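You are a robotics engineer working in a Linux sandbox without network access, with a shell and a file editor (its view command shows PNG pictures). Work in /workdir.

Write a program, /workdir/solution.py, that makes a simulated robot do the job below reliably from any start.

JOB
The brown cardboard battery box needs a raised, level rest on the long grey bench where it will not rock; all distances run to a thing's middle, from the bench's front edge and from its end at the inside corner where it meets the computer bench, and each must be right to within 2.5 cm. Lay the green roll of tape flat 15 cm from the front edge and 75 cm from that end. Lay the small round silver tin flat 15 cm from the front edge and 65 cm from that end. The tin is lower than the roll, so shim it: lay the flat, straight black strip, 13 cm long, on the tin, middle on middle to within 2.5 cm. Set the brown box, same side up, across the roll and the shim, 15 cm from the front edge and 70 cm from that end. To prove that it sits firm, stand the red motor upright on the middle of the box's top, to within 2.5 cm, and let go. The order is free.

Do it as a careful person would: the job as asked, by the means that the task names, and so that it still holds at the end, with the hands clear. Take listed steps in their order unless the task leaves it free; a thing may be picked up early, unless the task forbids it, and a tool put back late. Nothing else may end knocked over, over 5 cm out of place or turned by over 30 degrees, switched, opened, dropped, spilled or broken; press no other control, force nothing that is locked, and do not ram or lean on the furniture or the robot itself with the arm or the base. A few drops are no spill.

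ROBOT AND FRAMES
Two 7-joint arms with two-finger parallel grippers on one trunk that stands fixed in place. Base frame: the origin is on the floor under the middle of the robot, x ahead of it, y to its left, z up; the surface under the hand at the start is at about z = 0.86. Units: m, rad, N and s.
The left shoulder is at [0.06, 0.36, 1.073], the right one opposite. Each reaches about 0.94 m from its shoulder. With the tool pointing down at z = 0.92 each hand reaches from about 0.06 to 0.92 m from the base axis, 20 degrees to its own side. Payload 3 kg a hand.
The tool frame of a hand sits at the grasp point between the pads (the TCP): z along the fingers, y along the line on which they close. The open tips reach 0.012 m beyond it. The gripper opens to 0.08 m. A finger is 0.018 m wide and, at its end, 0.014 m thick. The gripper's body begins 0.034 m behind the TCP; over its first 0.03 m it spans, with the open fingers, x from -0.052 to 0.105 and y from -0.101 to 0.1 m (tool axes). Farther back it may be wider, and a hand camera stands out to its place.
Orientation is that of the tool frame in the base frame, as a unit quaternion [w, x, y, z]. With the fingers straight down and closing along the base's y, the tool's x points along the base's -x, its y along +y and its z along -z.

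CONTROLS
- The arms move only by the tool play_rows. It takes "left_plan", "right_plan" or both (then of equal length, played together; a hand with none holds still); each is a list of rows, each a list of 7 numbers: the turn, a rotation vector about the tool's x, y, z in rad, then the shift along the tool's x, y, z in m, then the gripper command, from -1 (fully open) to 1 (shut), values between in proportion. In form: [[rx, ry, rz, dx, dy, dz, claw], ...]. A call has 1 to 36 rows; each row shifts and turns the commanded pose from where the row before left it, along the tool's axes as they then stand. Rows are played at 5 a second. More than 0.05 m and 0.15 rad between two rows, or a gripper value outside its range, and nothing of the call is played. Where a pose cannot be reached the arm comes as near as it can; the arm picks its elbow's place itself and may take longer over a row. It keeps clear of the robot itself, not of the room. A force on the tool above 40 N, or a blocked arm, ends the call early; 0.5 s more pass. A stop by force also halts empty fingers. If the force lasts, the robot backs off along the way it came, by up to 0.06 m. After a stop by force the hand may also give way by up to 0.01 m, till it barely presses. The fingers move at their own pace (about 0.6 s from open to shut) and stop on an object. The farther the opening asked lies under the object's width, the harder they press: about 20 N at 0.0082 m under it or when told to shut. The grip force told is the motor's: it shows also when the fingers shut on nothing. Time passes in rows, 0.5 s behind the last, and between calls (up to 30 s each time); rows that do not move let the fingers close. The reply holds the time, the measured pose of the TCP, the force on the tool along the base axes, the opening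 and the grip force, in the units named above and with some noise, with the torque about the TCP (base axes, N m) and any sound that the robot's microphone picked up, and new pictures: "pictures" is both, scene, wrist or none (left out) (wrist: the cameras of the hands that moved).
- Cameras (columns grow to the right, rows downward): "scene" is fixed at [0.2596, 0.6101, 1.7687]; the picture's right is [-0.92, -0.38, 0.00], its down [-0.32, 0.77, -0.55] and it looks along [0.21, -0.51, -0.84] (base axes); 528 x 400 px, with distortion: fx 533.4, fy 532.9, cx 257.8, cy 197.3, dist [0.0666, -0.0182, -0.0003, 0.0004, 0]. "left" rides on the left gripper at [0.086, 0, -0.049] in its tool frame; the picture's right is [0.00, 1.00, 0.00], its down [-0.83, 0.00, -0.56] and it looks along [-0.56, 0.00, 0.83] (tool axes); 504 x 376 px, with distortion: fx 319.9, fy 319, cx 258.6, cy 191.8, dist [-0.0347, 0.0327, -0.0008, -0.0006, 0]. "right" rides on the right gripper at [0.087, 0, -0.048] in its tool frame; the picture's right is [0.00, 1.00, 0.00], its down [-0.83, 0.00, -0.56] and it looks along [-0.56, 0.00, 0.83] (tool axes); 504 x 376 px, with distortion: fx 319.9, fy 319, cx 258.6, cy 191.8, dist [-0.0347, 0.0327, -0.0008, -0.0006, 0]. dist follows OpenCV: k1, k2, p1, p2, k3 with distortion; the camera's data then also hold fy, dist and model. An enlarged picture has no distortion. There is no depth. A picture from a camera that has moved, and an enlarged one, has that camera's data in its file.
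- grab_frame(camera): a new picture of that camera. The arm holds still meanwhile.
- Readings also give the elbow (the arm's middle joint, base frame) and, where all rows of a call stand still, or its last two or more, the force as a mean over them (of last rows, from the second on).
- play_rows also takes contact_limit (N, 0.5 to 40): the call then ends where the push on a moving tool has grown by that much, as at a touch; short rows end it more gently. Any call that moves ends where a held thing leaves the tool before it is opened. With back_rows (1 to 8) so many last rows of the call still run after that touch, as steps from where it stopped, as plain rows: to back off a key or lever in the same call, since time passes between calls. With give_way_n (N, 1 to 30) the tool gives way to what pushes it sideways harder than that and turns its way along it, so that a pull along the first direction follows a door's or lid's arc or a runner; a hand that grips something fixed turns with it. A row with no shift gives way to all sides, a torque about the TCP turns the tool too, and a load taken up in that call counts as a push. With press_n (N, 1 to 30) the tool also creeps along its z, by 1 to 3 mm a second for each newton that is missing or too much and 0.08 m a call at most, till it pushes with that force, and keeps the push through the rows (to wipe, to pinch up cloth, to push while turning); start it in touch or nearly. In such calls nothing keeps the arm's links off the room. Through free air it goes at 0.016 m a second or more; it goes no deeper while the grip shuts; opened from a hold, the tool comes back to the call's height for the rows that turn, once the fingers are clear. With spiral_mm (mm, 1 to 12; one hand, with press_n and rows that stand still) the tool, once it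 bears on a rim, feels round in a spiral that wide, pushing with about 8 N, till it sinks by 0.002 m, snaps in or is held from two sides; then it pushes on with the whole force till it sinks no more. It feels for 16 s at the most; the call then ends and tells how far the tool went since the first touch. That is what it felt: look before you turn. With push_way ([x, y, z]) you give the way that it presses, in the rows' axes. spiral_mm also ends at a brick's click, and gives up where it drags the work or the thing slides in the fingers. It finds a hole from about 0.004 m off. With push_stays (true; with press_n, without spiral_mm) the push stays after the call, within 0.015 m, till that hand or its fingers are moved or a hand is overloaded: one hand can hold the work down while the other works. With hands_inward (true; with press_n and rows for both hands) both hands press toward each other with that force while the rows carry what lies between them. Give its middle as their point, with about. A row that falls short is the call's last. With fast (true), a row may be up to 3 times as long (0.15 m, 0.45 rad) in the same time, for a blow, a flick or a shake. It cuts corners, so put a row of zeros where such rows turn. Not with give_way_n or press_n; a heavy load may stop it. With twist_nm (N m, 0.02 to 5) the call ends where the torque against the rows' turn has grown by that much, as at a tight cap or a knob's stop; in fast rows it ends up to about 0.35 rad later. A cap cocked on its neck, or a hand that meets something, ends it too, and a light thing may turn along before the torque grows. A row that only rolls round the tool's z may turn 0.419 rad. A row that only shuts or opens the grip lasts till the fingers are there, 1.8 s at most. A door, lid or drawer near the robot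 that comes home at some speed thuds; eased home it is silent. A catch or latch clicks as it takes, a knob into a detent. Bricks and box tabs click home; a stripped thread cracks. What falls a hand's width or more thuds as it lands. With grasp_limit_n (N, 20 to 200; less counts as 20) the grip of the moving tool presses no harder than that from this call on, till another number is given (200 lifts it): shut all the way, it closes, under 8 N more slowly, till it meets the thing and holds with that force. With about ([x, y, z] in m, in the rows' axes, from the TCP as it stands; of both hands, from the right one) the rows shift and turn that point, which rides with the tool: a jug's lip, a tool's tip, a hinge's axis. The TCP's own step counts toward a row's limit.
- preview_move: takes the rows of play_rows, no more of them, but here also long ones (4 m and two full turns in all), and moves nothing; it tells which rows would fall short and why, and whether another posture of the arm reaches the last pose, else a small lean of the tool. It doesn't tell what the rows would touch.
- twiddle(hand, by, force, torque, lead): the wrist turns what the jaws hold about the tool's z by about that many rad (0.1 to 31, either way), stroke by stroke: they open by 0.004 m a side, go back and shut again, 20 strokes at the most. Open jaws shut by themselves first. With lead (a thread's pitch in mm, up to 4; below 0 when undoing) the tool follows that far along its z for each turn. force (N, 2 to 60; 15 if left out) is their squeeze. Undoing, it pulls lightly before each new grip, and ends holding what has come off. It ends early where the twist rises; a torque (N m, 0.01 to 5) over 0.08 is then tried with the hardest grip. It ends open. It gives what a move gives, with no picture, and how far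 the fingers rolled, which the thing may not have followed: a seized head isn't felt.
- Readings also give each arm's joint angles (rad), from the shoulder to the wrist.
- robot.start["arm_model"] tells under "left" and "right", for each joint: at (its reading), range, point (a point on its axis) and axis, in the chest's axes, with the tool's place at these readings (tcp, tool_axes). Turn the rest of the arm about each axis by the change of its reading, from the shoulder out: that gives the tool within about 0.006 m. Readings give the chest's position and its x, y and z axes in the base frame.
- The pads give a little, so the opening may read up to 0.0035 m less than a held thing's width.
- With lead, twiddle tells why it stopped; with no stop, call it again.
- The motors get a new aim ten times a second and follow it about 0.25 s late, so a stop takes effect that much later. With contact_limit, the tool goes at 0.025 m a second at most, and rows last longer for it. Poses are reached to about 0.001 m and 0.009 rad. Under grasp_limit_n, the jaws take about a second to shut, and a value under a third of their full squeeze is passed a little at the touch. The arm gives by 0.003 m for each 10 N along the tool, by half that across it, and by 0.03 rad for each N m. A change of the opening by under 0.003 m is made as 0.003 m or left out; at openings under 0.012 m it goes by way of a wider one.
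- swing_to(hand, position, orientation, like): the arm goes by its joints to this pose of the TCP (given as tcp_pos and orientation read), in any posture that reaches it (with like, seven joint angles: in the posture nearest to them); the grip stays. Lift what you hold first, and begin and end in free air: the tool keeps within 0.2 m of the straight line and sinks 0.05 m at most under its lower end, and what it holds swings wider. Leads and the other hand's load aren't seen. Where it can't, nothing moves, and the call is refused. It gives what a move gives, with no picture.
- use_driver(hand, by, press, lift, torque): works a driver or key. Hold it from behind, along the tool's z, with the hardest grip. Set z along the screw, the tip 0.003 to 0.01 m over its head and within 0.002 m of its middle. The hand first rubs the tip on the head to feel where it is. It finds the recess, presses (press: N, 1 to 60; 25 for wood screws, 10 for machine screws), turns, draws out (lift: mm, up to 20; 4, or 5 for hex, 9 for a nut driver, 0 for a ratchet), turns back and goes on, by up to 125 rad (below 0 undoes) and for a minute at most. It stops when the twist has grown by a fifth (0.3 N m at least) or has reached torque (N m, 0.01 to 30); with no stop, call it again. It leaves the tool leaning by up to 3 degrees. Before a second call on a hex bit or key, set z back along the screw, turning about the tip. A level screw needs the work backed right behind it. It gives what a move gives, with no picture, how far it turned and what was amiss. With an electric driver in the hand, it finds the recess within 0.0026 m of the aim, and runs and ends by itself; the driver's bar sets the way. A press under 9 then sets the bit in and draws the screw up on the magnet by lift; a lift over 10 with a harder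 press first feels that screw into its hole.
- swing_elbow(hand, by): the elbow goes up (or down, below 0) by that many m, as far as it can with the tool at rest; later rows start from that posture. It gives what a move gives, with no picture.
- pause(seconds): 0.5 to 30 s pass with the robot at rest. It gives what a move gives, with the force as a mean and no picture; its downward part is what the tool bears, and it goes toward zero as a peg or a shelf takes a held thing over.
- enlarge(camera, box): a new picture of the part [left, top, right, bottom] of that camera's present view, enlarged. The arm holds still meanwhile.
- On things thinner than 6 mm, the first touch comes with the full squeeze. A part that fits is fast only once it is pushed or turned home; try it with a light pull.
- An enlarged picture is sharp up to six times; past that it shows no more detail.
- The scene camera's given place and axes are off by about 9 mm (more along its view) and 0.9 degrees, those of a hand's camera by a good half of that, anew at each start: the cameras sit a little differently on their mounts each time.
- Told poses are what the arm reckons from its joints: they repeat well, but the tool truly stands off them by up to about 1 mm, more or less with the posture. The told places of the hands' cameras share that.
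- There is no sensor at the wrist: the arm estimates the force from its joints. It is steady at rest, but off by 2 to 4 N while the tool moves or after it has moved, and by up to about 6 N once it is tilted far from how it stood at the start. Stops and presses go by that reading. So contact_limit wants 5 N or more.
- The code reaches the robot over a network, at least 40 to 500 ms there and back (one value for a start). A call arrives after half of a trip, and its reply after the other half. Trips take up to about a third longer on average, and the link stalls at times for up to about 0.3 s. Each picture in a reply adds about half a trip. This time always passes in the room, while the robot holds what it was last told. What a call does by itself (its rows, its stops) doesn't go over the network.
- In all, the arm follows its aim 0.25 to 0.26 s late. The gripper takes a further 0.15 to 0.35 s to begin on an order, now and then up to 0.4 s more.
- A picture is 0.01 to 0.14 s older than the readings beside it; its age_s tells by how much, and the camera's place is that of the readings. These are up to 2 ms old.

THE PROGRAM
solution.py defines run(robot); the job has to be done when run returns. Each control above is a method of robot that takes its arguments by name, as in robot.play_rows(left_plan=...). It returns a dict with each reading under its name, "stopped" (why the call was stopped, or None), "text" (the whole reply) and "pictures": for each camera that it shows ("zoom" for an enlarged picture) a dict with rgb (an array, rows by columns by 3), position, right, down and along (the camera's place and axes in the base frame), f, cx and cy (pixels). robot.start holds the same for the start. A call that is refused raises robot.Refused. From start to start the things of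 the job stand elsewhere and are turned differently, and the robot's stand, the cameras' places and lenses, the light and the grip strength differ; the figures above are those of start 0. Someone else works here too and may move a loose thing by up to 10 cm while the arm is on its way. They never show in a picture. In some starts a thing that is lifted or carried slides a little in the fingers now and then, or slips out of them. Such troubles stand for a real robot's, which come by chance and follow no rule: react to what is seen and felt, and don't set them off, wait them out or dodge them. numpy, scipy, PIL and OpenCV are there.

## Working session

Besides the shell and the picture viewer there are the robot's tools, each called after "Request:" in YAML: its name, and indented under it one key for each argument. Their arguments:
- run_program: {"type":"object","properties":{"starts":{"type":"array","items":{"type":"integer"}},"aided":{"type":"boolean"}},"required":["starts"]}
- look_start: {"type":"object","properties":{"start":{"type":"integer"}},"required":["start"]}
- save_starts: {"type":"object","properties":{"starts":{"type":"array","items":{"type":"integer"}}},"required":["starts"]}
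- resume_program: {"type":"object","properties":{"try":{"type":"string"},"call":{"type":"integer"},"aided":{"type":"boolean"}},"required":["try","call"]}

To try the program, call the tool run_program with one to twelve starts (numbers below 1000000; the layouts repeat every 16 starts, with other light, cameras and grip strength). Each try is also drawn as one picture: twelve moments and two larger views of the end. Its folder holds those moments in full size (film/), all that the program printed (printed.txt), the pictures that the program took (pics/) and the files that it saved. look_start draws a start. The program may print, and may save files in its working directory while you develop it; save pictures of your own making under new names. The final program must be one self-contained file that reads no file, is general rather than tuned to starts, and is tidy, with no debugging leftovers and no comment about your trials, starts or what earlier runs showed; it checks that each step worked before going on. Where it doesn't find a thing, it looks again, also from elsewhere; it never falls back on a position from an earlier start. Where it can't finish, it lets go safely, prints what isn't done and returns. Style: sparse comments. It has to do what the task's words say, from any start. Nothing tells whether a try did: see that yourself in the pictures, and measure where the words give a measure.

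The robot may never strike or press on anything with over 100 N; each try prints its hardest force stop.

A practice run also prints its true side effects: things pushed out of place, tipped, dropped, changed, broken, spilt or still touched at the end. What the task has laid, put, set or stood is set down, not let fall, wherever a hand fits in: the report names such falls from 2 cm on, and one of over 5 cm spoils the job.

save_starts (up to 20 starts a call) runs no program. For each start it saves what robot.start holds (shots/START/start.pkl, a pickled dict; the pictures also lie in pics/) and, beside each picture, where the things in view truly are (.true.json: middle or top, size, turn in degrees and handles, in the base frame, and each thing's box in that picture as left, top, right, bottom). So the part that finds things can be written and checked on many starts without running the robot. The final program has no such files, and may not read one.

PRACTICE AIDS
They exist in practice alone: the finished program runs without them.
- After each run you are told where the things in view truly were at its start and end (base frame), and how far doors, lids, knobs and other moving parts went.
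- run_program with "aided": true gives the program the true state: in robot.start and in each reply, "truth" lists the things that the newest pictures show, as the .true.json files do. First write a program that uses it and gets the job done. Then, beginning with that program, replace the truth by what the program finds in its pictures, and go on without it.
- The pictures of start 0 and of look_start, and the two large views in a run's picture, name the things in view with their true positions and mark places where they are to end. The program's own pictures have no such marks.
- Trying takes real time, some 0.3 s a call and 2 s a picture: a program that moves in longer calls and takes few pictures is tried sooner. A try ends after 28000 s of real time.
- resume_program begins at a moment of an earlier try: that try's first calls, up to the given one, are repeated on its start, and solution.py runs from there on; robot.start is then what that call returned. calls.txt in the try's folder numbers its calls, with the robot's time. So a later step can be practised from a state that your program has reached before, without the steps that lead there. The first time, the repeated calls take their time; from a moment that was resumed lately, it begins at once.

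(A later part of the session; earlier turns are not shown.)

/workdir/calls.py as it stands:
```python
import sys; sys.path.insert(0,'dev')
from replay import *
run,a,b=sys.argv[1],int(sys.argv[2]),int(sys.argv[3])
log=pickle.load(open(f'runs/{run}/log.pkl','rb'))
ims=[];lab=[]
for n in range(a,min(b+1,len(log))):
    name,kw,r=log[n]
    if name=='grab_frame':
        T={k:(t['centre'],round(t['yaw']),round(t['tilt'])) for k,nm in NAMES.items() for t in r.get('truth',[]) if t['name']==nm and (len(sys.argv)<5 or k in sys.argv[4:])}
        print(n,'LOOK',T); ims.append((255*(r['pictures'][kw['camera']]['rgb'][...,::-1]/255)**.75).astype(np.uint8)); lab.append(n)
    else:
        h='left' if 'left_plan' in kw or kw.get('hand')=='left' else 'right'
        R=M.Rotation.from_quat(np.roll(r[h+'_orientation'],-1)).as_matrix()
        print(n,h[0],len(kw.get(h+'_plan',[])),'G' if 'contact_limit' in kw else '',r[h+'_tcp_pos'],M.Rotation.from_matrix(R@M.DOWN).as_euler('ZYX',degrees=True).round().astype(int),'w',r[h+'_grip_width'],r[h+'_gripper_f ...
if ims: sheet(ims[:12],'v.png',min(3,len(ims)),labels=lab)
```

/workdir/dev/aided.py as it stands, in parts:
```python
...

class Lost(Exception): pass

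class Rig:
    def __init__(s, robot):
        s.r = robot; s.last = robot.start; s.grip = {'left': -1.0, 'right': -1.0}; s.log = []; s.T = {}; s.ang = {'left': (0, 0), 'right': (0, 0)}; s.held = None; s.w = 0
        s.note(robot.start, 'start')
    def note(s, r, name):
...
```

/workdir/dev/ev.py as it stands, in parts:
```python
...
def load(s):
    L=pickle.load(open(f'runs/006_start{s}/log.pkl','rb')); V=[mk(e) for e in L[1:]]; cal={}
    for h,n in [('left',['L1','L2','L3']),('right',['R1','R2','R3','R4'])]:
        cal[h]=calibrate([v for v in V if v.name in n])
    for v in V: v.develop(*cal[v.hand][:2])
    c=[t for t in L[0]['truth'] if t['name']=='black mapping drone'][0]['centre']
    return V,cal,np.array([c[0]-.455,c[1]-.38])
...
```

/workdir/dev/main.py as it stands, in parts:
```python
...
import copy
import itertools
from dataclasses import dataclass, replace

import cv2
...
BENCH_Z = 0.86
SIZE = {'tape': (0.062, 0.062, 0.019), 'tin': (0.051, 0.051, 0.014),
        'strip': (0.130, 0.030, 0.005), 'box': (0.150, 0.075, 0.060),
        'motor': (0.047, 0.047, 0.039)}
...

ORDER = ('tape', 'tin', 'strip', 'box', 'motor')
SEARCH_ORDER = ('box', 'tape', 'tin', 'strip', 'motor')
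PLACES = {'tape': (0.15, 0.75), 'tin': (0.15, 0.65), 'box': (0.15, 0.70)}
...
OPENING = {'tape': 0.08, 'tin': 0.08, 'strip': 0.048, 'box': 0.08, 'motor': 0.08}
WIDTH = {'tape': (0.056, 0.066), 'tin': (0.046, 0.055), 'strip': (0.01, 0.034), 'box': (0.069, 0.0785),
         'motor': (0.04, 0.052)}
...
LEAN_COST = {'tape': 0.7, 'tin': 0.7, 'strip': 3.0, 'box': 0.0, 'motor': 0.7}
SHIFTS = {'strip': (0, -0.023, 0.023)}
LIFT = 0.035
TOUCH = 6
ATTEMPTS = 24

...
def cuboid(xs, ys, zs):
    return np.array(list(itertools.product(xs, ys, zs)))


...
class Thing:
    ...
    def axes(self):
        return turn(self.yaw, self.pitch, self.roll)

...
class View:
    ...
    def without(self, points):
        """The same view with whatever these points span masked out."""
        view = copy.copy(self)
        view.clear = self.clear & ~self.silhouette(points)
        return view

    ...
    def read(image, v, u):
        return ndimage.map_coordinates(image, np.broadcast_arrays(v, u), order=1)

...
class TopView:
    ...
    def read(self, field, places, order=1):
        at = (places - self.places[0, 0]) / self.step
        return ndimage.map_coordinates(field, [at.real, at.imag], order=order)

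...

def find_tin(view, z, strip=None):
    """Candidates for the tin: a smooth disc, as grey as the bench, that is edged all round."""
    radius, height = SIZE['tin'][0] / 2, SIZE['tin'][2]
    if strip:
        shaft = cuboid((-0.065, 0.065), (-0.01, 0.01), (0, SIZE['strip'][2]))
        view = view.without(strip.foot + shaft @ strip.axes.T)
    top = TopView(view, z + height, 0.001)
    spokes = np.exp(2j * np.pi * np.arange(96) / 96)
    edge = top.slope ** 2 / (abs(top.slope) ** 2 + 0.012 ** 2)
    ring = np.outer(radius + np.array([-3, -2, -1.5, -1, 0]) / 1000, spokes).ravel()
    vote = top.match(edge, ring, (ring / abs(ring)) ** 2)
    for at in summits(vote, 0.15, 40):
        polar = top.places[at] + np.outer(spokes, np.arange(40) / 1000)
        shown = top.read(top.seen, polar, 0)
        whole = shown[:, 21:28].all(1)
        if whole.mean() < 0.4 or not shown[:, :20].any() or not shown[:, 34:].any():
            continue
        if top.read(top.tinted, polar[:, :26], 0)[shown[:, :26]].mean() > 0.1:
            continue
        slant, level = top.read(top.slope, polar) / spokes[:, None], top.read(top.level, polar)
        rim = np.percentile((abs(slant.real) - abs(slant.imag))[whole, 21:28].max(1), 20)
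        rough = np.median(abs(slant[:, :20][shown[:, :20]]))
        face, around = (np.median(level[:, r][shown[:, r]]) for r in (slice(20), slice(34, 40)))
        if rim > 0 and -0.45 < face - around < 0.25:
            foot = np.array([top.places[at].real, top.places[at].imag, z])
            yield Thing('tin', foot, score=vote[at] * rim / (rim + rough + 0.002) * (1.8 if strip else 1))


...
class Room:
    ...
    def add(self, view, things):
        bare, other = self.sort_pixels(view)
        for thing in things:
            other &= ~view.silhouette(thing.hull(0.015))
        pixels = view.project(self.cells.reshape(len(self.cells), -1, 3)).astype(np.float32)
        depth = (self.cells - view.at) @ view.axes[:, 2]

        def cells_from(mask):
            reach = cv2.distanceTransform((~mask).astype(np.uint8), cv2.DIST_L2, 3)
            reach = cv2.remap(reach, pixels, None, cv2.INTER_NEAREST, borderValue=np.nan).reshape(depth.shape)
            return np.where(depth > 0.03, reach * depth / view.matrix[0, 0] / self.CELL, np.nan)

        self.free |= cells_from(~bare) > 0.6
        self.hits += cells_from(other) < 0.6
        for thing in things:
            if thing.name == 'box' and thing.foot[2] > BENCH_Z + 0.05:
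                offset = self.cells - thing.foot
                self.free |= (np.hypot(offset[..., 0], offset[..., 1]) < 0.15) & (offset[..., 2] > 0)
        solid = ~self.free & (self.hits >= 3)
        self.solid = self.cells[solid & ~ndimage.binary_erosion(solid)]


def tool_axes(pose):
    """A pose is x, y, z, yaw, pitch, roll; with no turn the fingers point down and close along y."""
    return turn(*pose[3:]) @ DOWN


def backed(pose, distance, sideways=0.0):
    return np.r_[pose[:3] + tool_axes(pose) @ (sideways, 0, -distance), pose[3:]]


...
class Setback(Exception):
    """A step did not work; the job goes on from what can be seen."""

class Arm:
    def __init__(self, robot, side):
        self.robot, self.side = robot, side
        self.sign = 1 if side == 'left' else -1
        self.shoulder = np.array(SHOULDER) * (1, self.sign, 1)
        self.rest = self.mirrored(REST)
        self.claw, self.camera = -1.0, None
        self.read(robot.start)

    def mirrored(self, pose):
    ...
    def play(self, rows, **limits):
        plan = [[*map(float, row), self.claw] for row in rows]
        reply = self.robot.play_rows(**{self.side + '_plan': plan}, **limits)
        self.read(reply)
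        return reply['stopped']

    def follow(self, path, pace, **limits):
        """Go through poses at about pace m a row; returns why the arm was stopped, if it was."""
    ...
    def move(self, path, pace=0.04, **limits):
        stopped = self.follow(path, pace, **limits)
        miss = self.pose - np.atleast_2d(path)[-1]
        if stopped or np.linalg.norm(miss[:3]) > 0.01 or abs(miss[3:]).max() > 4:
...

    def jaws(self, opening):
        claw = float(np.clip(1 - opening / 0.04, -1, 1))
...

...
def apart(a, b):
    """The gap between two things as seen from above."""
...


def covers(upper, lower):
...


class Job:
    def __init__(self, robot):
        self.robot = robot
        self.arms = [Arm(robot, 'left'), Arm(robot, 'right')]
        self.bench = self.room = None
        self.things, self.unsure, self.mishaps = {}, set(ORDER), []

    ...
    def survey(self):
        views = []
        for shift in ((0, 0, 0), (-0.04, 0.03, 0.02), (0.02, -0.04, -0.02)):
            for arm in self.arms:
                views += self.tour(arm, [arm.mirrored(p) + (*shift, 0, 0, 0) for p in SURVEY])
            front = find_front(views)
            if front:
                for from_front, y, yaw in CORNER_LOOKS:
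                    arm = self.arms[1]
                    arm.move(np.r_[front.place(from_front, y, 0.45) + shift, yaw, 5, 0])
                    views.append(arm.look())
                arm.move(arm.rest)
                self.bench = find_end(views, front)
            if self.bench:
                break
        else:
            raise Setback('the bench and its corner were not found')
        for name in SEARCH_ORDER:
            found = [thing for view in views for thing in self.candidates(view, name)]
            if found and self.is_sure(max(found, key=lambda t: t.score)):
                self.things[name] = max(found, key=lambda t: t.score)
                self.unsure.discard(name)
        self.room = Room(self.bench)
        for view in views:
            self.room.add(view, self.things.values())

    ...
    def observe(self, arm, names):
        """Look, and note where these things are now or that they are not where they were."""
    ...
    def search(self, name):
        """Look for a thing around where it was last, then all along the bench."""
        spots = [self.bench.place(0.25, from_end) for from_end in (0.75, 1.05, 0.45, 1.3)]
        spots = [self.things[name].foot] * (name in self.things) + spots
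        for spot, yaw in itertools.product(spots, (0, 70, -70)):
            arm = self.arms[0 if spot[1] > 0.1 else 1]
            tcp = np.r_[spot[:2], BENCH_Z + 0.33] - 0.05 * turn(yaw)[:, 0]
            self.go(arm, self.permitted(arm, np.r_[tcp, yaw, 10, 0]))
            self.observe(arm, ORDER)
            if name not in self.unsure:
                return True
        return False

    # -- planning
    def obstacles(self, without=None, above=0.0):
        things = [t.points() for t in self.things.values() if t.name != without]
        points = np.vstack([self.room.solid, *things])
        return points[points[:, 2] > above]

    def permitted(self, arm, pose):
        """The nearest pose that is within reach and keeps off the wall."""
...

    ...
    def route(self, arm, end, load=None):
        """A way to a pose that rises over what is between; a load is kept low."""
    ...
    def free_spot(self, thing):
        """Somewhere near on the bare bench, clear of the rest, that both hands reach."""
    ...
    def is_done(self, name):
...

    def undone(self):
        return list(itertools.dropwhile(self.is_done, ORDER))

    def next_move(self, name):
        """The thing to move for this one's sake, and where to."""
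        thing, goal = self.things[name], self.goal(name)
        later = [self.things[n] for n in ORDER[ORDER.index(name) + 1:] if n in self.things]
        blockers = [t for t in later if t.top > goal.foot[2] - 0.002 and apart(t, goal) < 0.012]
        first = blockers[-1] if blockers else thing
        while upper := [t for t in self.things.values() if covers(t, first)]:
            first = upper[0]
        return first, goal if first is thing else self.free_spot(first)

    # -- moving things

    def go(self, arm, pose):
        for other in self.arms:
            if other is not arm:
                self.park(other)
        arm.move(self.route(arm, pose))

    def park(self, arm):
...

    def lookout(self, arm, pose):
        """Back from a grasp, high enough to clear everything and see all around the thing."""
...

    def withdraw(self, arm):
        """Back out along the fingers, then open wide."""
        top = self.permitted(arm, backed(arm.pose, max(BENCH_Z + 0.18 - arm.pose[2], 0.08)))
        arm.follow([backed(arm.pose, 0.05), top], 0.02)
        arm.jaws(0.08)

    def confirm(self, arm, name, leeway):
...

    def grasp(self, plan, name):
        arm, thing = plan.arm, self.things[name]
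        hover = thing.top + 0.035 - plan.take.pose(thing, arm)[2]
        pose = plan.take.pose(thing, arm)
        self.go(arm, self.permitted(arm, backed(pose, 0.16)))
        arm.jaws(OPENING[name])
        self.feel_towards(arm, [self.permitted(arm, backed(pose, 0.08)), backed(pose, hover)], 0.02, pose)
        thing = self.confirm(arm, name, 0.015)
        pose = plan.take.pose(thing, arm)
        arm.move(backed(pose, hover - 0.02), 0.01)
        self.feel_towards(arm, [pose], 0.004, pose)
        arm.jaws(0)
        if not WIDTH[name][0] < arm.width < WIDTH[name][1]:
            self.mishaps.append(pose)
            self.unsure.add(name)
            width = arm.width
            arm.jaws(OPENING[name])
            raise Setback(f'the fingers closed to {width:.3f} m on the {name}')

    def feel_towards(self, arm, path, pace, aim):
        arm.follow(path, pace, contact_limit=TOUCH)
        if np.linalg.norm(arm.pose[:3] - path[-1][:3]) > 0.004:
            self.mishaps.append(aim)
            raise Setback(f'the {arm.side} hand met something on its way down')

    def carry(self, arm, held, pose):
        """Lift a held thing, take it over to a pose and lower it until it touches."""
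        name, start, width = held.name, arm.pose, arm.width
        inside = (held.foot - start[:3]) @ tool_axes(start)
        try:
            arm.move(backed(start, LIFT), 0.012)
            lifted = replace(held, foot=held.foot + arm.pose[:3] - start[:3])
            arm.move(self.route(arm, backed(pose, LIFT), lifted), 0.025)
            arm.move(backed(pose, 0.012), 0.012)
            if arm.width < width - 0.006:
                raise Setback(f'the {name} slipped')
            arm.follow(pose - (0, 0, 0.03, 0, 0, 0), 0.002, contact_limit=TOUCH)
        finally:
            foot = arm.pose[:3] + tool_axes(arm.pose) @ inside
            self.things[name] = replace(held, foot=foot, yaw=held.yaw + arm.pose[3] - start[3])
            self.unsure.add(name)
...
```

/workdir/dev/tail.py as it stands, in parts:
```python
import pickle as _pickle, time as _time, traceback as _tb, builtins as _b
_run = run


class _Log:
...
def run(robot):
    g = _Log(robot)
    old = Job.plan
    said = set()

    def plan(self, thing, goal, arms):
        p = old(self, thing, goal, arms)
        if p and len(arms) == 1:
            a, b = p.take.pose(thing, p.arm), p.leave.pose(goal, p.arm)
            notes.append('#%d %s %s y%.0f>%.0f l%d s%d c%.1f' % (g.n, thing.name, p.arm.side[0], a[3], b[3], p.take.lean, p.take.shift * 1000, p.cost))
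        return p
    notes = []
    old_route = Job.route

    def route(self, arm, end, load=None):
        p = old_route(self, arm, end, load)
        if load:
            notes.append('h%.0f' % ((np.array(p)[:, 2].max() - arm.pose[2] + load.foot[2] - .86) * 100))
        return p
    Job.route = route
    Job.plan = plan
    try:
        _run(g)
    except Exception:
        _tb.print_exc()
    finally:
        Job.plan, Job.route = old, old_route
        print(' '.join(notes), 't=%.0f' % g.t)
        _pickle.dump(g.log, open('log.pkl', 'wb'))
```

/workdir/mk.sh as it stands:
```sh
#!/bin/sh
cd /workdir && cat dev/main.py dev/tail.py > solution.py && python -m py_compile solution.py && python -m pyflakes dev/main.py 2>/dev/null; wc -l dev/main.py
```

View /workdir/v.png

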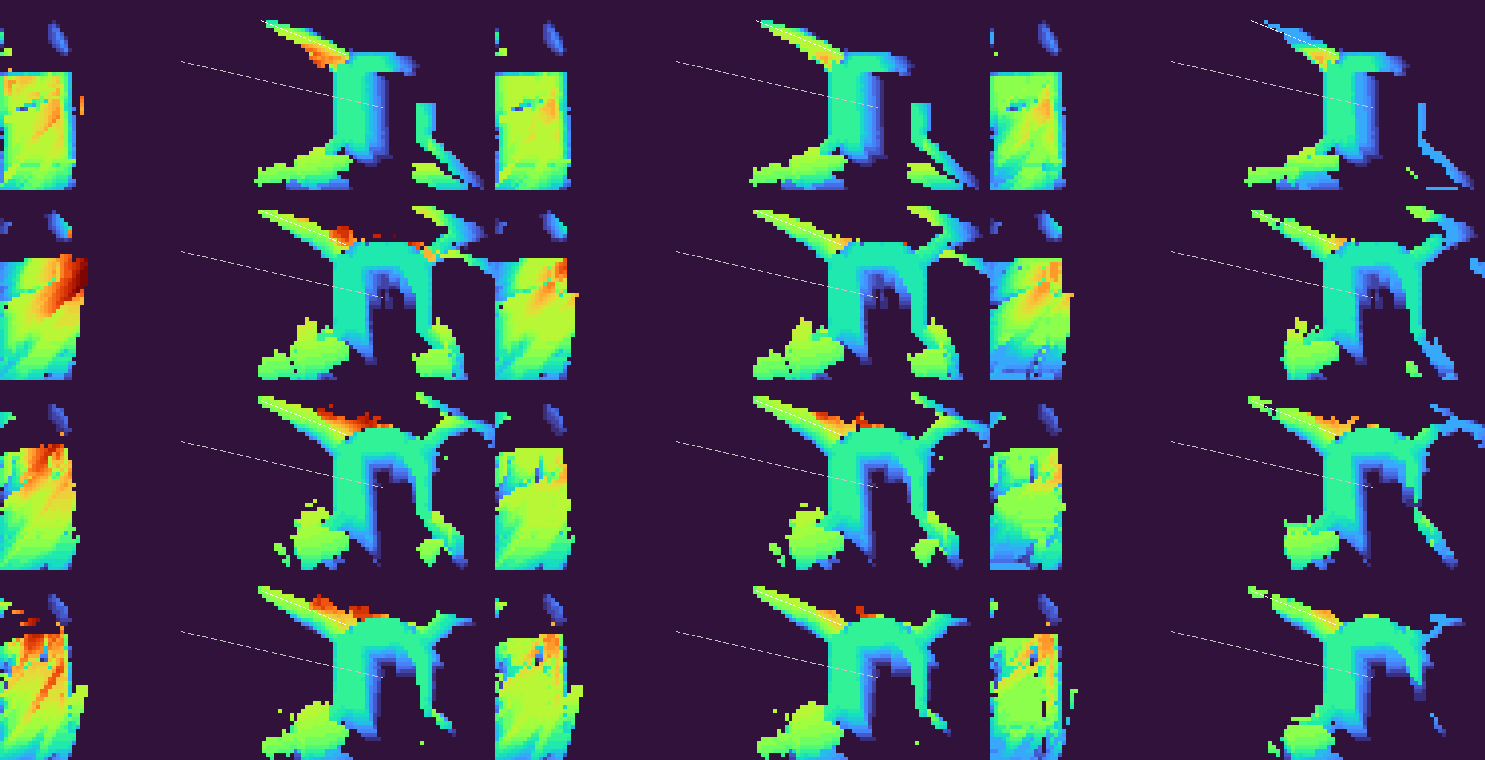

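```bash
cd /workdir && grep -h -m3 -E "STOP|slip" runs/00[678]*/printed.txt | cut -c1-200 | head -30; python - <<'EOF'
import pickle,glob
for f in sorted(glob.glob('runs/00[678]*/log.pkl')):
    try: log=pickle.load(open(f,'rb'))
    except Exception as e: print(f,e); continue
    seen=set()
    for n,e in enumerate(log):
        r=e[-1] if isinstance(e,tuple) else e
        s=r.get('stopped') if isinstance(r,dict) else None
        if s and 'as much as was asked' not in s and s[:30] not in seen:
            seen.add(s[:30]); print(f[5:18],n,s[:200],r.get('left_grip_width'),r.get('right_grip_width'),r.get('left_tcp_pos'),r.get('right_tcp_pos'))
EOF
```

```text
STOP 113 right stopped in row 1 (right hand): the held thing [0.6472, -0.2924, 0.9189] [0.2, 1.1, 0.3] 0.0092
STOP 82 right stopped in row 13 (right hand): the held thin [0.4252, -0.2766, 0.9209] [-0.9, 0.7, 0.0] 0.0
STOP 139 right stopped in row 2 (right hand): the force on t [0.4669, -0.2263, 0.891] [-0.2, 0.1, 0.8] 0.0475
STOP 148 right stopped in row 2 (right hand): the force on t [0.4674, -0.2261, 0.8914] [-0.1, 1.2, 1.9] 0.0475
007_start12/l 113 stopped in row 1 (right hand): the held thing left the tool; the commanded pose is now the measured one 0.0799 0.0092 [0.3795, 0.4201, 1.2916] [0.6472, -0.2924, 0.9189]
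008_start5/lo 82 stopped in row 13 (right hand): the held thing left the tool; the commanded pose is now the measured one 0.08 0.0 [0.3796, 0.4201, 1.2905] [0.4252, -0.2766, 0.9209]
008_start5/lo 139 stopped in row 2 (right hand): the force on the tool passed its limit at 40 N (the readings are from after the stop); the commanded pose is now the measured one 0.08 0.0475 [0.3795, 0.4203, 1.2905] [0.4669, -0.2263, 0.891]
008_start5/lo 193 stopped in row 3 (right hand): the force on the tool passed its limit at 40 N (the readings are from after the stop); the commanded pose is now the measured one 0.08 0.0475 [0.3797, 0.4204, 1.2907] [0.4675, -0.2264, 0.8912]
```

```bash
cd /workdir && python - <<'EOF'
s=open('dev/main.py').read()
def rep(a,b,n=1):
    global s
    assert s.count(a)==n,(a,s.count(a))
    s=s.replace(a,b)
rep("solid = ~self.free & (self.hits >= 3)","solid = ~self.free & (self.hits >= np.where(self.cells[..., 2] > BENCH_Z + 0.18, 5, 3))")
rep("ORDER = ('tape', 'tin', 'strip', 'box', 'motor')\nSEARCH","ORDER = ('tin', 'strip', 'tape', 'box', 'motor')\nSEARCH")
rep("SHIFTS = {'strip': (0, -0.023, 0.023)}","SHIFTS = {'strip': (0, -0.023, 0.023, -0.048)}")
rep("ATTEMPTS = 24","STEPS = 40\nSETBACKS = 7")
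rep("import itertools\n","import itertools\nfrom collections import Counter\n")
# tin
rep("def find_tin(view, z, strip=None):","def find_tin(view, z):")
rep("""    if strip:
        shaft = cuboid((-0.065, 0.065), (-0.01, 0.01), (0, SIZE['strip'][2]))
        view = view.without(strip.foot + shaft @ strip.axes.T)
""","")
rep(" * (1.8 if strip else 1))",")")
rep("""self.things, self.unsure, self.mishaps = {}, set(ORDER), []""","""self.things, self.unsure = {}, set(ORDER)
        self.mishaps, self.setbacks = [], Counter()""")
a=s.index("    def next_move"); b=s.index("    # -- moving things")
s=s[:a]+'''    def next_move(self, name):
        """The thing to move for this one's sake, and where to."""
        thing, goal = self.things[name], self.goal(name)
        later = [self.things[n] for n in ORDER[ORDER.index(name) + 1:] if n in self.things]
        blockers = [t for t in later if t.top > goal.foot[2] - 0.002 and apart(t, goal) < 0.012]
        if self.setbacks[name] in (3, 5):
            blockers += [t for t in self.things.values()
                         if t is not thing and apart(t, thing) < 0.02 and not covers(thing, t)]
        first = blockers[-1] if blockers and name not in self.unsure else thing
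        while upper := [t for t in self.things.values() if covers(t, first)]:
            first = upper[0]
        return first, goal if first is thing else self.free_spot(first)

'''+s[b:]
a=s.index("    def grasp(self"); 
s=s[:a]+'''    def grasp(self, plan, name):
        arm, thing = plan.arm, self.things[name]
        pose = plan.take.pose(thing, arm)
        hover = thing.top + 0.035 - pose[2]
        self.go(arm, self.permitted(arm, backed(pose, 0.16)))
        arm.jaws(OPENING[name])
        self.feel_towards(arm, [self.permitted(arm, backed(pose, 0.08)), backed(pose, hover)], 0.02, pose)
        pose = plan.take.pose(self.confirm(arm, name, 0.015), arm)
        self.feel_towards(arm, [backed(pose, hover - 0.01), pose], 0.004, pose)
        arm.jaws(0)
        width = arm.width
        if not WIDTH[name][0] < width < WIDTH[name][1]:
            self.mishaps.append(pose)
            self.unsure.add(name)
            arm.jaws(OPENING[name])
            raise Setback(f'the fingers closed to {width:.3f} m on the {name}')

    def feel_towards(self, arm, path, pace, aim):
        arm.follow(path, pace, contact_limit=TOUCH)
        if np.linalg.norm(arm.pose[:3] - path[-1][:3]) > 0.004:
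            self.mishaps.append(aim)
            raise Setback(f'the {arm.side} hand met something on its way down')

    def carry(self, arm, held, pose):
        """Take a held thing to a pose and lower it until it touches; if that fails, put it back."""
        start, least = arm.pose, arm.width - 0.006
        inside = (held.foot - start[:3]) @ tool_axes(start)

        def load():
            return replace(held, foot=arm.pose[:3] + tool_axes(arm.pose) @ inside,
                           yaw=held.yaw + arm.pose[3] - start[3])

        def lower(target, pace):
            if arm.width > least:
                arm.follow(target, pace, contact_limit=TOUCH)

        def take_to(end):
            arm.move(backed(arm.pose, LIFT), 0.012)
            arm.move(self.route(arm, backed(end, LIFT), load()), 0.025)
            lower(backed(end, 0.012), 0.005)
            lower(end - (0, 0, 0.03, 0, 0, 0), 0.002)

        try:
            take_to(pose)
        except Setback:
            if arm.width > least:
                try:
                    take_to(start)
                except Setback:
                    lower(arm.pose - (0, 0, load().foot[2] - BENCH_Z + 0.01, 0, 0, 0), 0.003)
                raise
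        finally:
            self.things[held.name] = load()
            self.unsure.add(held.name)
        if arm.width <= least:
            raise Setback(f'the {held.name} slipped out of the fingers')

    def transfer(self, thing, goal):
        name = thing.name
        plan = self.plan(thing, goal, self.arms)
        if plan is None:
            goal = self.free_spot(thing)
            plan = self.plan(thing, goal, self.arms)
        if plan is None:
            raise Setback(f'the {name} is out of reach')
        arm = plan.arm
        self.go(arm, self.lookout(arm, plan.take.pose(thing, arm)))
        thing = self.confirm(arm, name, 0.03)
        plan = self.plan(thing, goal, [arm]) or plan
        try:
            self.grasp(plan, name)
            self.carry(arm, self.things[name], plan.leave.pose(goal, arm))
        finally:
            self.withdraw(arm)
        felt = self.things[name].foot[2]
        self.things[name] = replace(goal, foot=np.r_[goal.foot[:2], felt])
        if felt < goal.foot[2] - 0.008:
            self.unsure.update(t.name for t in self.things.values() if covers(goal, t) and t.top > felt + 0.004)
        self.go(arm, self.lookout(arm, plan.leave.pose(goal, arm)))
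        self.observe(arm, ORDER)

    def step(self, name):
        thing, goal = self.next_move(name) if name in self.things else (None, None)
        if thing and thing.name not in self.unsure:
            self.transfer(thing, goal)
        else:
            self.search(thing.name if thing else name)

    def work(self):
        for _ in range(STEPS):
            name = next(iter(self.undone()), None)
            if name is None or self.setbacks[name] >= SETBACKS:
                return
            try:
                self.step(name)
            except Setback as setback:
                self.setbacks[name] += 1
                print(f'Setback: {setback}.')


def run(robot):
    job = Job(robot)
    try:
        job.survey()
        job.work()
    except (Setback, Lost, robot.Refused) as reason:
        print(f'Giving up: {reason}.')
    for arm in job.arms:
        try:
            job.park(arm)
        except (Setback, robot.Refused) as reason:
            print(f'Not parked: {reason}.')
    todo = job.undone()
    print('Not done: ' + ', '.join(todo) + '.' if todo else 'The job is done.')
'''
rep("""        return list(itertools.dropwhile(self.is_done, ORDER))""","""        return [name for name in ORDER if not self.is_done(name)]""")
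rep("""            if name not in self.unsure:
                return True
        return False
""","""            if name not in self.unsure:
                return
        raise Lost(f'the {name} cannot be found')
""")
rep("""class Arm:
""",'''class Lost(Exception):
    """Something that the job needs is nowhere to be seen."""


class Arm:
''')
rep("raise Setback('the bench and its corner were not found')","raise Lost('the bench and its corner cannot be found')")
rep('''        """Back out along the fingers, then open wide."""
''','''        """Let go, back out along the fingers, then open wide."""
        if arm.claw > 0.9:
            arm.jaws(min(arm.width + 0.012, 0.08))
''')
rep("""        points = np.vstack([self.room.solid, *things])""","""        points = np.vstack([self.room.solid, *things])""")
open('dev/main.py','w').write(s)
EOF
grep -n "def park" -A4 dev/main.py; ./mk.sh
```

```text
1015:    def park(self, arm):
1016-        if np.linalg.norm(arm.pose[:3] - arm.rest[:3]) > 0.02:
1017-            arm.move(self.route(arm, arm.rest))
1018-
1019-    def lookout(self, arm, pose):
1154 dev/main.py
```

```bash
cd /workdir && python - <<'EOF'
s=open('dev/main.py').read()
def rep(a,b,n=1):
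    global s
    assert s.count(a)==n,(a,s.count(a))
    s=s.replace(a,b)
rep("            arm.move(self.route(arm, arm.rest))","            arm.move(self.route(arm, arm.rest) if self.room else arm.rest)")
rep("apart(t, goal) < 0.012]","apart(t, goal) < FINGER_ROOM]")
rep("apart(t, thing) < 0.02 and","apart(t, thing) < FINGER_ROOM and")
rep("LIFT = 0.035\n","FINGER_ROOM = 0.02\nLIFT = 0.035\n")
a=s.index("    def step(self"); b=s.index("    def work(self")
s=s[:a]+'''    def step(self, name):
        missing = [n for n in SEARCH_ORDER if n in self.unsure and not self.lying_on(n)]
        if missing:
            self.search(missing[0])
        else:
            self.transfer(*self.next_move(name))

'''+s[b:]
rep("""        while upper := [t for t in self.things.values() if covers(t, first)]:
            first = upper[0]
""","""        while upper := self.lying_on(first.name):
            first = upper[0]
""")
rep("""    def next_move(self""","""    def lying_on(self, name):
        return [t for t in self.things.values() if name in self.things and covers(t, self.things[name])]

    def next_move(self""")
open('dev/main.py','w').write(s)

t=open('dev/tail.py').read()
t=t.replace("""    Job.route = route
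""","""    old_move = Arm.move
    rng = np.random.default_rng(int(abs(robot.start['left_tcp_pos'][0] * 1e4 + robot.start['right_tcp_pos'][1] * 1e7)))
    drops = [(n, rng.uniform(a, b)) for n, a, b in DROPS]
    pending = []

    def route2(self, arm, end, load=None):
        p = route(self, arm, end, load)
        for d in drops:
            if load and d[0] == load.name:
                drops.remove(d)
                pending.append(d)
                break
        return p

    def move(self, path, *a, **k):
        if not pending:
            return old_move(self, path, *a, **k)
        n, f = pending.pop()
        old_move(self, path[:max(1, int(f * len(path)))], *a, **k)
        notes.append('DROP%.2f#%d' % (f, g.n))
        self.jaws(min(self.width + 0.012, 0.08))
        self.play(np.zeros((2, 6)))
        if self.width < 0.07 and self.pose[2] < 0.94 or n != 'strip':
            self.play([[0, 0, 0, 0, 0, -0.025]] * 2)
        self.jaws(0)
        raise Setback('dropped on purpose')
    Arm.move = move
    Job.route = route2
""").replace("Job.plan, Job.route = old, old_route","Job.plan, Job.route, Arm.move = old, old_route, old_move").replace("_run = run\n","_run = run\nDROPS = []\n")
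open('dev/tail.py','w').write(t)
EOF
cat > mk.sh <<'EOF'
#!/bin/sh
cd /workdir && cat dev/main.py dev/tail.py > solution.py && sed -i "s/^DROPS = \[\]/DROPS = [$1]/" solution.py && python -m py_compile solution.py && python -m pyflakes dev/main.py 2>/dev/null; wc -l dev/main.py; grep -n "^DROPS" solution.py
EOF
./mk.sh
```

```text
1158 dev/main.py
1163:DROPS = []
```

Request:
run_program:
  starts: [5,14,2,3]
  aided: true

```text
start 5: the program ran to its end; ended at 255 s after 114 calls; force stops 0; side effects: none; picture: runs/009_start5/film.png
truly, at the start (base frame, m): insulating tape middle [0.6, -0.07, 0.869], turned -180.0 degrees; solder paste tin middle [0.62, -0.22, 0.867], turned -180.0 degrees; frame arm middle [0.39, -0.05, 0.862], turned -90.0 degrees; battery box middle [0.565, 0.28, 1.01], turned -176.0 degrees; brushless motor middle [0.592, -0.35, 0.879], turned -180.0 degrees; black mapping drone first propeller middle [0.39, 0.08, 1.001], turned to -0.0 degrees (shut 0.0, open 360.0); black mapping drone second propeller middle [0.72, 0.08, 1.001], turned to 0.0 degrees (shut 0.0, open 360.0); black mapping drone middle [0.555, 0.28, 0.927], turned -180.0 degrees; telemetry radio middle [0.66, -0.612, 1.02], turned -180.0 degrees; gimbal box middle [0.61, -0.6, 0.915], turned -178.0 degrees; grey inspection drone fourth propeller middle [0.435, 0.485, 1.12], turned to 0.0 degrees (shut 0.0, open 360.0); grey inspection drone first propeller middle [0.675, 0.485, 1.12], turned to 0.0 degrees (shut 0.0, open 360.0); black mapping drone fourth propeller middle [0.39, 0.48, 1.001], turned to -0.0 degrees (shut 0.0, open 360.0)
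truly, at the end (base frame, m): insulating tape middle [0.448, -0.178, 0.87], turned -165.0 degrees; solder paste tin middle [0.45, -0.278, 0.867], turned 166.0 degrees; frame arm middle [0.451, -0.278, 0.876], turned -180.0 degrees; battery box middle [0.45, -0.229, 0.909], turned 90.0 degrees; brushless motor middle [0.442, -0.228, 0.958], turned 165.0 degrees; grey inspection drone fourth propeller middle [0.435, 0.485, 1.12], turned to 0.0 degrees (shut 0.0, open 360.0); black mapping drone fourth propeller middle [0.39, 0.48, 1.001], turned to 0.0 degrees (shut 0.0, open 360.0); grey inspection drone first propeller middle [0.675, 0.485, 1.12], turned to 0.0 degrees (shut 0.0, open 360.0); grey inspection drone middle [0.555, 0.685, 0.986], turned -90.0 degrees; black mapping drone middle [0.555, 0.28, 0.927], turned 180.0 degrees; speed controller middle [0.39, -0.54, 0.865], turned -150.0 degrees; black mapping drone first propeller middle [0.39, 0.08, 1.001], turned to 0.0 degrees (shut 0.0, open 360.0)
truly, parts that move: black mapping drone first propeller turns from 0 (shut) to 360 (open) degrees: -0 at the start, -0 to -0 on the way, 0 at the end; black mapping drone second propeller turns from 0 (shut) to 360 (open) degrees: 0 at the start, 0 to 0 on the way, 0 at the end; grey inspection drone fourth propeller turns from 0 (shut) to 360 (open) degrees: 0 at the start, 0 to 0 on the way, 0 at the end; grey inspection drone first propeller turns from 0 (shut) to 360 (open) degrees: 0 at the start, 0 to 0 on the way, 0 at the end; black mapping drone fourth propeller turns from 0 (shut) to 360 (open) degrees: -0 at the start, -0 to -0 on the way, 0 at the end; black mapping drone third propeller turns from 0 (shut) to 360 (open) degrees: 0 at the start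, 0 to 0 on the way, 0 at the end
The job is done.
#33 tin r y30>15 l0 s0 c0.0 h4 #49 strip r y90>0 l0 s-48 c1.3 h5 #66 tape r y15>30 l0 s0 c0.0 h4 #83 box l y4>-90 l0 s0 c0.9 h21 #99 motor r y15>0 l0 s0 c0.0 h11 t=254

start 14: the program ran to its end; ended at 360 s after 152 calls; force stops 0; side effects: none; picture: runs/009_start14/film.png
truly, at the start (base frame, m): insulating tape middle [0.65, 0.03, 0.869], turned 180.0 degrees; solder paste tin middle [0.67, -0.12, 0.867], turned 180.0 degrees; frame arm middle [0.44, 0.05, 0.862], turned -90.0 degrees; battery box middle [0.615, 0.38, 1.01], turned -176.0 degrees; brushless motor middle [0.642, -0.25, 0.879], turned 180.0 degrees; black mapping drone second propeller middle [0.77, 0.18, 1.001], turned to 0.0 degrees (shut 0.0, open 360.0); black mapping drone middle [0.605, 0.38, 0.927], turned 180.0 degrees; grey inspection drone first propeller middle [0.725, 0.585, 1.12], turned to 0.0 degrees (shut 0.0, open 360.0); telemetry radio middle [0.71, -0.513, 1.02], turned 180.0 degrees
truly, at the end (base frame, m): insulating tape middle [0.497, -0.078, 0.87], turned -165.0 degrees; solder paste tin middle [0.498, -0.179, 0.867], turned 169.0 degrees; frame arm middle [0.492, -0.179, 0.876], turned 179.0 degrees; battery box middle [0.497, -0.13, 0.909], turned 90.0 degrees; brushless motor middle [0.49, -0.127, 0.958], turned 150.0 degrees; grey inspection drone fourth propeller middle [0.485, 0.585, 1.12], turned to 0.0 degrees (shut 0.0, open 360.0); black mapping drone fourth propeller middle [0.44, 0.58, 1.001], turned to -0.0 degrees (shut 0.0, open 360.0); grey inspection drone first propeller middle [0.725, 0.585, 1.12], turned to 0.0 degrees (shut 0.0, open 360.0); black mapping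 drone middle [0.605, 0.38, 0.927], turned 180.0 degrees; speed controller middle [0.44, -0.44, 0.865], turned -150.0 degrees
truly, parts that move: black mapping drone second propeller turns from 0 (shut) to 360 (open) degrees: 0 at the start, 0 to 0 on the way, -0 at the end; grey inspection drone first propeller turns from 0 (shut) to 360 (open) degrees: 0 at the start, 0 to 0 on the way, 0 at the end; black mapping drone first propeller turns from 0 (shut) to 360 (open) degrees: -0 at the start, -0 to -0 on the way, -0 at the end; grey inspection drone fourth propeller turns from 0 (shut) to 360 (open) degrees: 0 at the start, 0 to 0 on the way, 0 at the end; black mapping drone fourth propeller turns from 0 (shut) to 360 (open) degrees: -0 at the start, -0 to -0 on the way, -0 at the end; copier copy button slides from 0 (shut) to 4 (open) mm: -0 at the start, -0 to -0 on the way, -0 at the end; black mapping drone third propeller turns from 0 (shut) to 360 (open) degrees: 0 at the start, 0 to 0 on the way, -0 at the end
STOP 40 right stopped in row 7 (right hand): the held thing [0.5228, -0.1702, 0.9111] [-0.3, 1.5, 0.2] 0.0413
Setback: the tin slipped out of the fingers.
Setback: the strip is not where it was.
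STOP 80 right stopped in row 3 (right hand): the held thing [0.3995, -0.0242, 0.9079] [1.6, 0.1, -0.6] 0.0
Setback: the strip slipped out of the fingers.
The job is done.
#33 tin r y30>15 l0 s0 c0.2 h3 #47 tin r y0>0 l0 s0 c0.0 h4 #63 strip r y90>0 l0 s-48 c1.3 #73 strip r y92>0 l0 s0 c0.4 #87 strip r y93>0 l0 s0 c0.4 h5 #105 tape l y15>30 l0 s0 c0.3 h4 #121 box l y4>-90 l0 s0 c0.5 h20 #137 motor r y45>15 l0 s0 c0.1 h11 t=360

start 2: the program ran to its end; ended at 402 s after 192 calls; force stops 0; side effects: none; picture: runs/009_start2/film.png
truly, at the start (base frame, m): insulating tape middle [0.5, 0.03, 0.869], turned 180.0 degrees; solder paste tin middle [0.52, -0.12, 0.867], turned 180.0 degrees; frame arm middle [0.29, 0.05, 0.862], turned -90.0 degrees; battery box middle [0.465, 0.38, 1.01], turned -176.0 degrees; brushless motor middle [0.492, -0.25, 0.879], turned 180.0 degrees; black mapping drone second propeller middle [0.62, 0.18, 1.001], turned to 0.0 degrees (shut 0.0, open 360.0); grey inspection drone first propeller middle [0.575, 0.585, 1.12], turned to 0.0 degrees (shut 0.0, open 360.0); black mapping drone middle [0.455, 0.38, 0.927], turned 180.0 degrees; black mapping drone third propeller middle [0.62, 0.58, 1.001], turned to 0.0 degrees (shut 0.0, open 360.0); black mapping drone first propeller middle [0.29, 0.18, 1.001], turned to -0.0 degrees (shut 0.0, open 360.0); telemetry radio middle [0.56, -0.513, 1.02], turned 180.0 degrees; grey inspection drone fourth propeller middle [0.335, 0.585, 1.12], turned to 0.0 degrees (shut 0.0, open 360.0)
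truly, at the end (base frame, m): insulating tape middle [0.349, -0.08, 0.87], turned -165.0 degrees; solder paste tin middle [0.342, -0.173, 0.867], turned 156.0 degrees; frame arm middle [0.329, -0.176, 0.876], turned 180.0 degrees; battery box middle [0.349, -0.129, 0.909], turned 89.0 degrees; brushless motor middle [0.342, -0.127, 0.958], turned 165.0 degrees; grey inspection drone fourth propeller middle [0.335, 0.585, 1.12], turned to 0.0 degrees (shut 0.0, open 360.0); grey inspection drone first propeller middle [0.575, 0.585, 1.12], turned to 0.0 degrees (shut 0.0, open 360.0); telemetry radio middle [0.56, -0.513, 1.02], turned 180.0 degrees; black mapping drone middle [0.455, 0.38, 0.927], turned 180.0 degrees; black mapping drone first propeller middle [0.29, 0.18, 1.001], turned to 0.0 degrees (shut 0.0, open 360.0); gimbal box middle [0.51, -0.5, 0.915], turned -178.0 degrees; black mapping drone third propeller middle [0.62, 0.58, 1.001], turned to 0.0 degrees (shut 0.0, open 360.0); speed controller middle [0.29, -0.44, 0.865], turned -150.0 degrees; black mapping drone second propeller middle [0.62, 0.18, 1.001], turned to 0.0 degrees (shut 0.0, open 360.0)
truly, parts that move: black mapping drone second propeller turns from 0 (shut) to 360 (open) degrees: 0 at the start, 0 to 0 on the way, 0 at the end; grey inspection drone first propeller turns from 0 (shut) to 360 (open) degrees: 0 at the start, 0 to 0 on the way, 0 at the end; black mapping drone third propeller turns from 0 (shut) to 360 (open) degrees: 0 at the start, 0 to 0 on the way, 0 at the end; black mapping drone first propeller turns from 0 (shut) to 360 (open) degrees: -0 at the start, -0 to -0 on the way, 0 at the end; grey inspection drone fourth propeller turns from 0 (shut) to 360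 (open) degrees: 0 at the start, 0 to 0 on the way, 0 at the end; black mapping drone fourth propeller turns from 0 (shut) to 360 (open) degrees: -0 at the start, -0 to -0 on the way, -0 at the end; copier copy button slides from 0 (shut) to 4 (open) mm: -0 at the start, -0 to -0 on the way, -0 at the end
The job is done.
#33 tin r y30>15 l0 s0 c0.0 h4 #49 strip r y90>180 l0 s-48 c2.1 h5 #68 strip r y-2>-1 l0 s23 c1.2 h5 #88 strip l y-4>-180 l0 s-48 c2.7 h6 #109 strip l y-1>-0 l12 s0 c1.9 h5 #126 strip l y-0>-0 l12 s0 c1.9 h5 #144 tape r y15>30 l0 s0 c0.0 h4 #161 box l y4>-90 l0 s0 c0.4 h26 #177 motor r y15>-0 l0 s0 c0.0 h11 t=402

start 3: the program ran to its end; ended at 323 s after 156 calls; force stops 0; side effects: none; picture: runs/009_start3/film.png
truly, at the start (base frame, m): insulating tape middle [0.55, 0.03, 0.869], turned 180.0 degrees; solder paste tin middle [0.57, -0.12, 0.867], turned 180.0 degrees; frame arm middle [0.34, 0.05, 0.862], turned -90.0 degrees; battery box middle [0.515, 0.38, 1.01], turned -176.0 degrees; brushless motor middle [0.542, -0.25, 0.879], turned 180.0 degrees; black mapping drone first propeller middle [0.34, 0.18, 1.001], turned to -0.0 degrees (shut 0.0, open 360.0); black mapping drone second propeller middle [0.67, 0.18, 1.001], turned to 0.0 degrees (shut 0.0, open 360.0); telemetry radio middle [0.61, -0.513, 1.02], turned 180.0 degrees; black mapping drone middle [0.505, 0.38, 0.927], turned 180.0 degrees; grey inspection drone fourth propeller middle [0.385, 0.585, 1.12], turned to 0.0 degrees (shut 0.0, open 360.0); gimbal box middle [0.56, -0.5, 0.915], turned -178.0 degrees
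truly, at the end (base frame, m): insulating tape middle [0.399, -0.079, 0.87], turned 165.0 degrees; solder paste tin middle [0.398, -0.179, 0.867], turned 164.0 degrees; frame arm middle [0.398, -0.179, 0.876], turned 179.0 degrees; battery box middle [0.4, -0.128, 0.909], turned 90.0 degrees; brushless motor middle [0.393, -0.128, 0.958], turned -178.0 degrees; grey inspection drone fourth propeller middle [0.385, 0.585, 1.12], turned to 0.0 degrees (shut 0.0, open 360.0); grey inspection drone first propeller middle [0.625, 0.585, 1.12], turned to 0.0 degrees (shut 0.0, open 360.0); black mapping drone middle [0.505, 0.38, 0.927], turned 180.0 degrees; telemetry radio middle [0.61, -0.513, 1.02], turned 180.0 degrees; gimbal box middle [0.56, -0.5, 0.915], turned -178.0 degrees; speed controller middle [0.34, -0.44, 0.865], turned -150.0 degrees; black mapping drone third propeller middle [0.67, 0.58, 1.001], turned to -0.0 degrees (shut 0.0, open 360.0)
truly, parts that move: black mapping drone first propeller turns from 0 (shut) to 360 (open) degrees: -0 at the start, -0 to -0 on the way, -0 at the end; black mapping drone second propeller turns from 0 (shut) to 360 (open) degrees: 0 at the start, 0 to 0 on the way, -0 at the end; grey inspection drone fourth propeller turns from 0 (shut) to 360 (open) degrees: 0 at the start, 0 to 0 on the way, 0 at the end; grey inspection drone first propeller turns from 0 (shut) to 360 (open) degrees: 0 at the start, 0 to 0 on the way, 0 at the end; black mapping drone fourth propeller turns from 0 (shut) to 360 (open) degrees: -0 at the start, -0 to -0 on the way, -0 at the end; black mapping drone third propeller turns from 0 (shut) to 360 (open) degrees: 0 at the start, 0 to 0 on the way, -0 at the end; copier copy button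 slides from 0 (shut) to 4 (open) mm: -0 at the start, -0 to -0 on the way, -0 at the end
Setback: the motor is not where it was.
The job is done.
#33 tin r y30>15 l0 s0 c0.0 h4 #49 strip r y90>0 l0 s-48 c1.3 h5 #66 strip r y0>0 l0 s23 c1.0 h5 #85 strip r y1>0 l0 s23 c0.8 h5 #103 tape l y-15>-30 l0 s0 c0.0 h4 #119 box l y4>-90 l0 s0 c0.4 h27 #135 motor r y-0>0 l0 s0 c0.0 #141 motor r y0>0 l0 s0 c0.0 h11 t=323
```

```bash
cd /workdir && python calls.py 009_start2 49 143 strip tin | grep -E "LOOK|G " | cut -c1-150
```

```text
49 LOOK {'tin': ([0.347, -0.179, 0.867], 165, 0), 'strip': ([0.29, 0.05, 0.862], -90, 0)}
52 r 7 G [0.2906, 0.0001, 0.9001] [90  0  0] w 0.048 0.0 F [0.3, 1.1, -0.1] 
53 LOOK {'tin': ([0.347, -0.179, 0.867], 165, 0), 'strip': ([0.29, 0.05, 0.862], -90, 0)}
54 r 7 G [0.2911, -0.0029, 0.8727] [90  0  0] w 0.048 0.5 F [0.7, -0.6, 0.7] in row 7 (right hand): the force on the tool changed by as muc
58 r 5 G [0.3954, -0.1806, 0.8979] [-180    0    0] w 0.0286 37.0 F [-2.6, 0.6, 0.3] 
59 r 21 G [0.3959, -0.1809, 0.8827] [-180    0    0] w 0.0286 37.5 F [-0.8, 0.9, -0.1] in row 11 (right hand): the force on the tool changed by as mu
64 LOOK {'tin': ([0.347, -0.179, 0.867], 164, 0), 'strip': ([0.344, -0.179, 0.876], -1, 0)}
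66 LOOK {'tin': ([0.347, -0.179, 0.867], 164, 0), 'strip': ([0.344, -0.179, 0.876], -1, 0)}
68 LOOK {'tin': ([0.347, -0.179, 0.867], 164, 0), 'strip': ([0.344, -0.179, 0.876], -1, 0)}
71 r 7 G [0.3687, -0.18, 0.9145] [-2  0  0] w 0.0476 0.1 F [0.1, 0.7, -0.5] 
72 LOOK {'tin': ([0.347, -0.179, 0.867], 164, 0), 'strip': ([0.344, -0.179, 0.876], -1, 0)}
73 r 8 G [0.3676, -0.1791, 0.886] [-1  0  0] w 0.0476 0.1 F [-0.1, 1.3, 0.5] 
77 r 5 G [0.542, -0.1102, 0.8846] [-1  0  0] w 0.0274 36.3 F [-0.1, 1.5, -0.7] 
78 r 22 G [0.5431, -0.1107, 0.8732] [-1  0  0] w 0.0274 37.0 F [0.5, 0.1, 0.4] in row 9 (right hand): the force on the tool changed by as muc
83 LOOK {'tin': ([0.342, -0.174, 0.867], 156, 0), 'strip': ([0.516, -0.109, 0.862], -4, 0)}
85 LOOK {'tin': ([0.342, -0.174, 0.867], 156, 0), 'strip': ([0.516, -0.109, 0.862], -4, 0)}
88 LOOK {'tin': ([0.342, -0.174, 0.867], 156, 0), 'strip': ([0.516, -0.109, 0.862], -4, 0)}
91 l 7 G [0.4637, -0.1071, 0.9] [-4  0  0] w 0.048 0.1 F [-0.1, -0.3, 0.6] 
92 LOOK {'tin': ([0.342, -0.174, 0.867], 156, 0), 'strip': ([0.516, -0.109, 0.862], -4, 0)}
93 l 9 G [0.452, -0.1056, 0.8732] [-3  0  0] w 0.048 0.1 F [0.8, 0.0, 0.5] 
97 l 5 G [0.3886, -0.1759, 0.8988] [180   0   0] w 0.0175 37.0 F [-0.2, -0.7, 0.6] 
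98 l 22 G [0.3882, -0.1761, 0.8871] [180   0   0] w 0.0175 37.0 F [0.2, -0.4, -0.9] in row 9 (left hand): the force on the tool changed by as much
103 LOOK {'tin': ([0.342, -0.174, 0.867], 156, 0), 'strip': ([0.323, -0.175, 0.876], 179, 0)}
106 LOOK {'tin': ([0.342, -0.174, 0.867], 156, 0), 'strip': ([0.323, -0.175, 0.876], 179, 0)}
109 LOOK {'tin': ([0.342, -0.174, 0.867], 156, 0), 'strip': ([0.323, -0.175, 0.876], 179, 0)}
112 l 7 G [0.3305, -0.1775, 0.9137] [-1 12  0] w 0.0475 0.0 F [-1.7, 0.4, 1.1] 
113 LOOK {'tin': ([0.342, -0.174, 0.867], 156, 0), 'strip': ([0.323, -0.175, 0.876], 179, 0)}
114 l 7 G [0.3243, -0.1761, 0.8884] [-1 12  0] w 0.0475 0.0 F [-0.9, -1.0, 0.2] 
118 l 5 G [0.344, -0.176, 0.8996] [ 0 12  0] w 0.0226 37.2 F [-1.7, 0.3, -0.1] 
119 l 21 G [0.3441, -0.1762, 0.8906] [ 0 12  0] w 0.0224 37.2 F [0.2, -0.5, 0.3] in row 7 (left hand): the force on the tool changed by as much
124 LOOK {'tin': ([0.342, -0.173, 0.867], 156, 0), 'strip': ([0.324, -0.175, 0.876], 180, 0)}
126 LOOK {'tin': ([0.342, -0.173, 0.867], 156, 0), 'strip': ([0.324, -0.175, 0.876], 180, 0)}
129 l 7 G [0.3309, -0.1774, 0.9129] [ 0 12  0] w 0.0478 0.1 F [-0.6, 0.9, 0.3] 
130 LOOK {'tin': ([0.342, -0.173, 0.867], 156, 0), 'strip': ([0.324, -0.175, 0.876], 180, 0)}
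131 l 7 G [0.3241, -0.177, 0.8893] [ 0 12  0] w 0.0478 0.1 F [1.0, -0.4, 0.3] 
135 l 5 G [0.3435, -0.1758, 0.8994] [ 0 12  0] w 0.0226 37.3 F [0.6, 1.0, 0.0] 
136 l 21 G [0.3435, -0.176, 0.8921] [ 0 12  0] w 0.0226 37.3 F [-0.7, 0.7, -1.0] in row 7 (left hand): the force on the tool changed by as much
141 LOOK {'tin': ([0.342, -0.173, 0.867], 156, 0), 'strip': ([0.329, -0.175, 0.876], 180, 0)}
```

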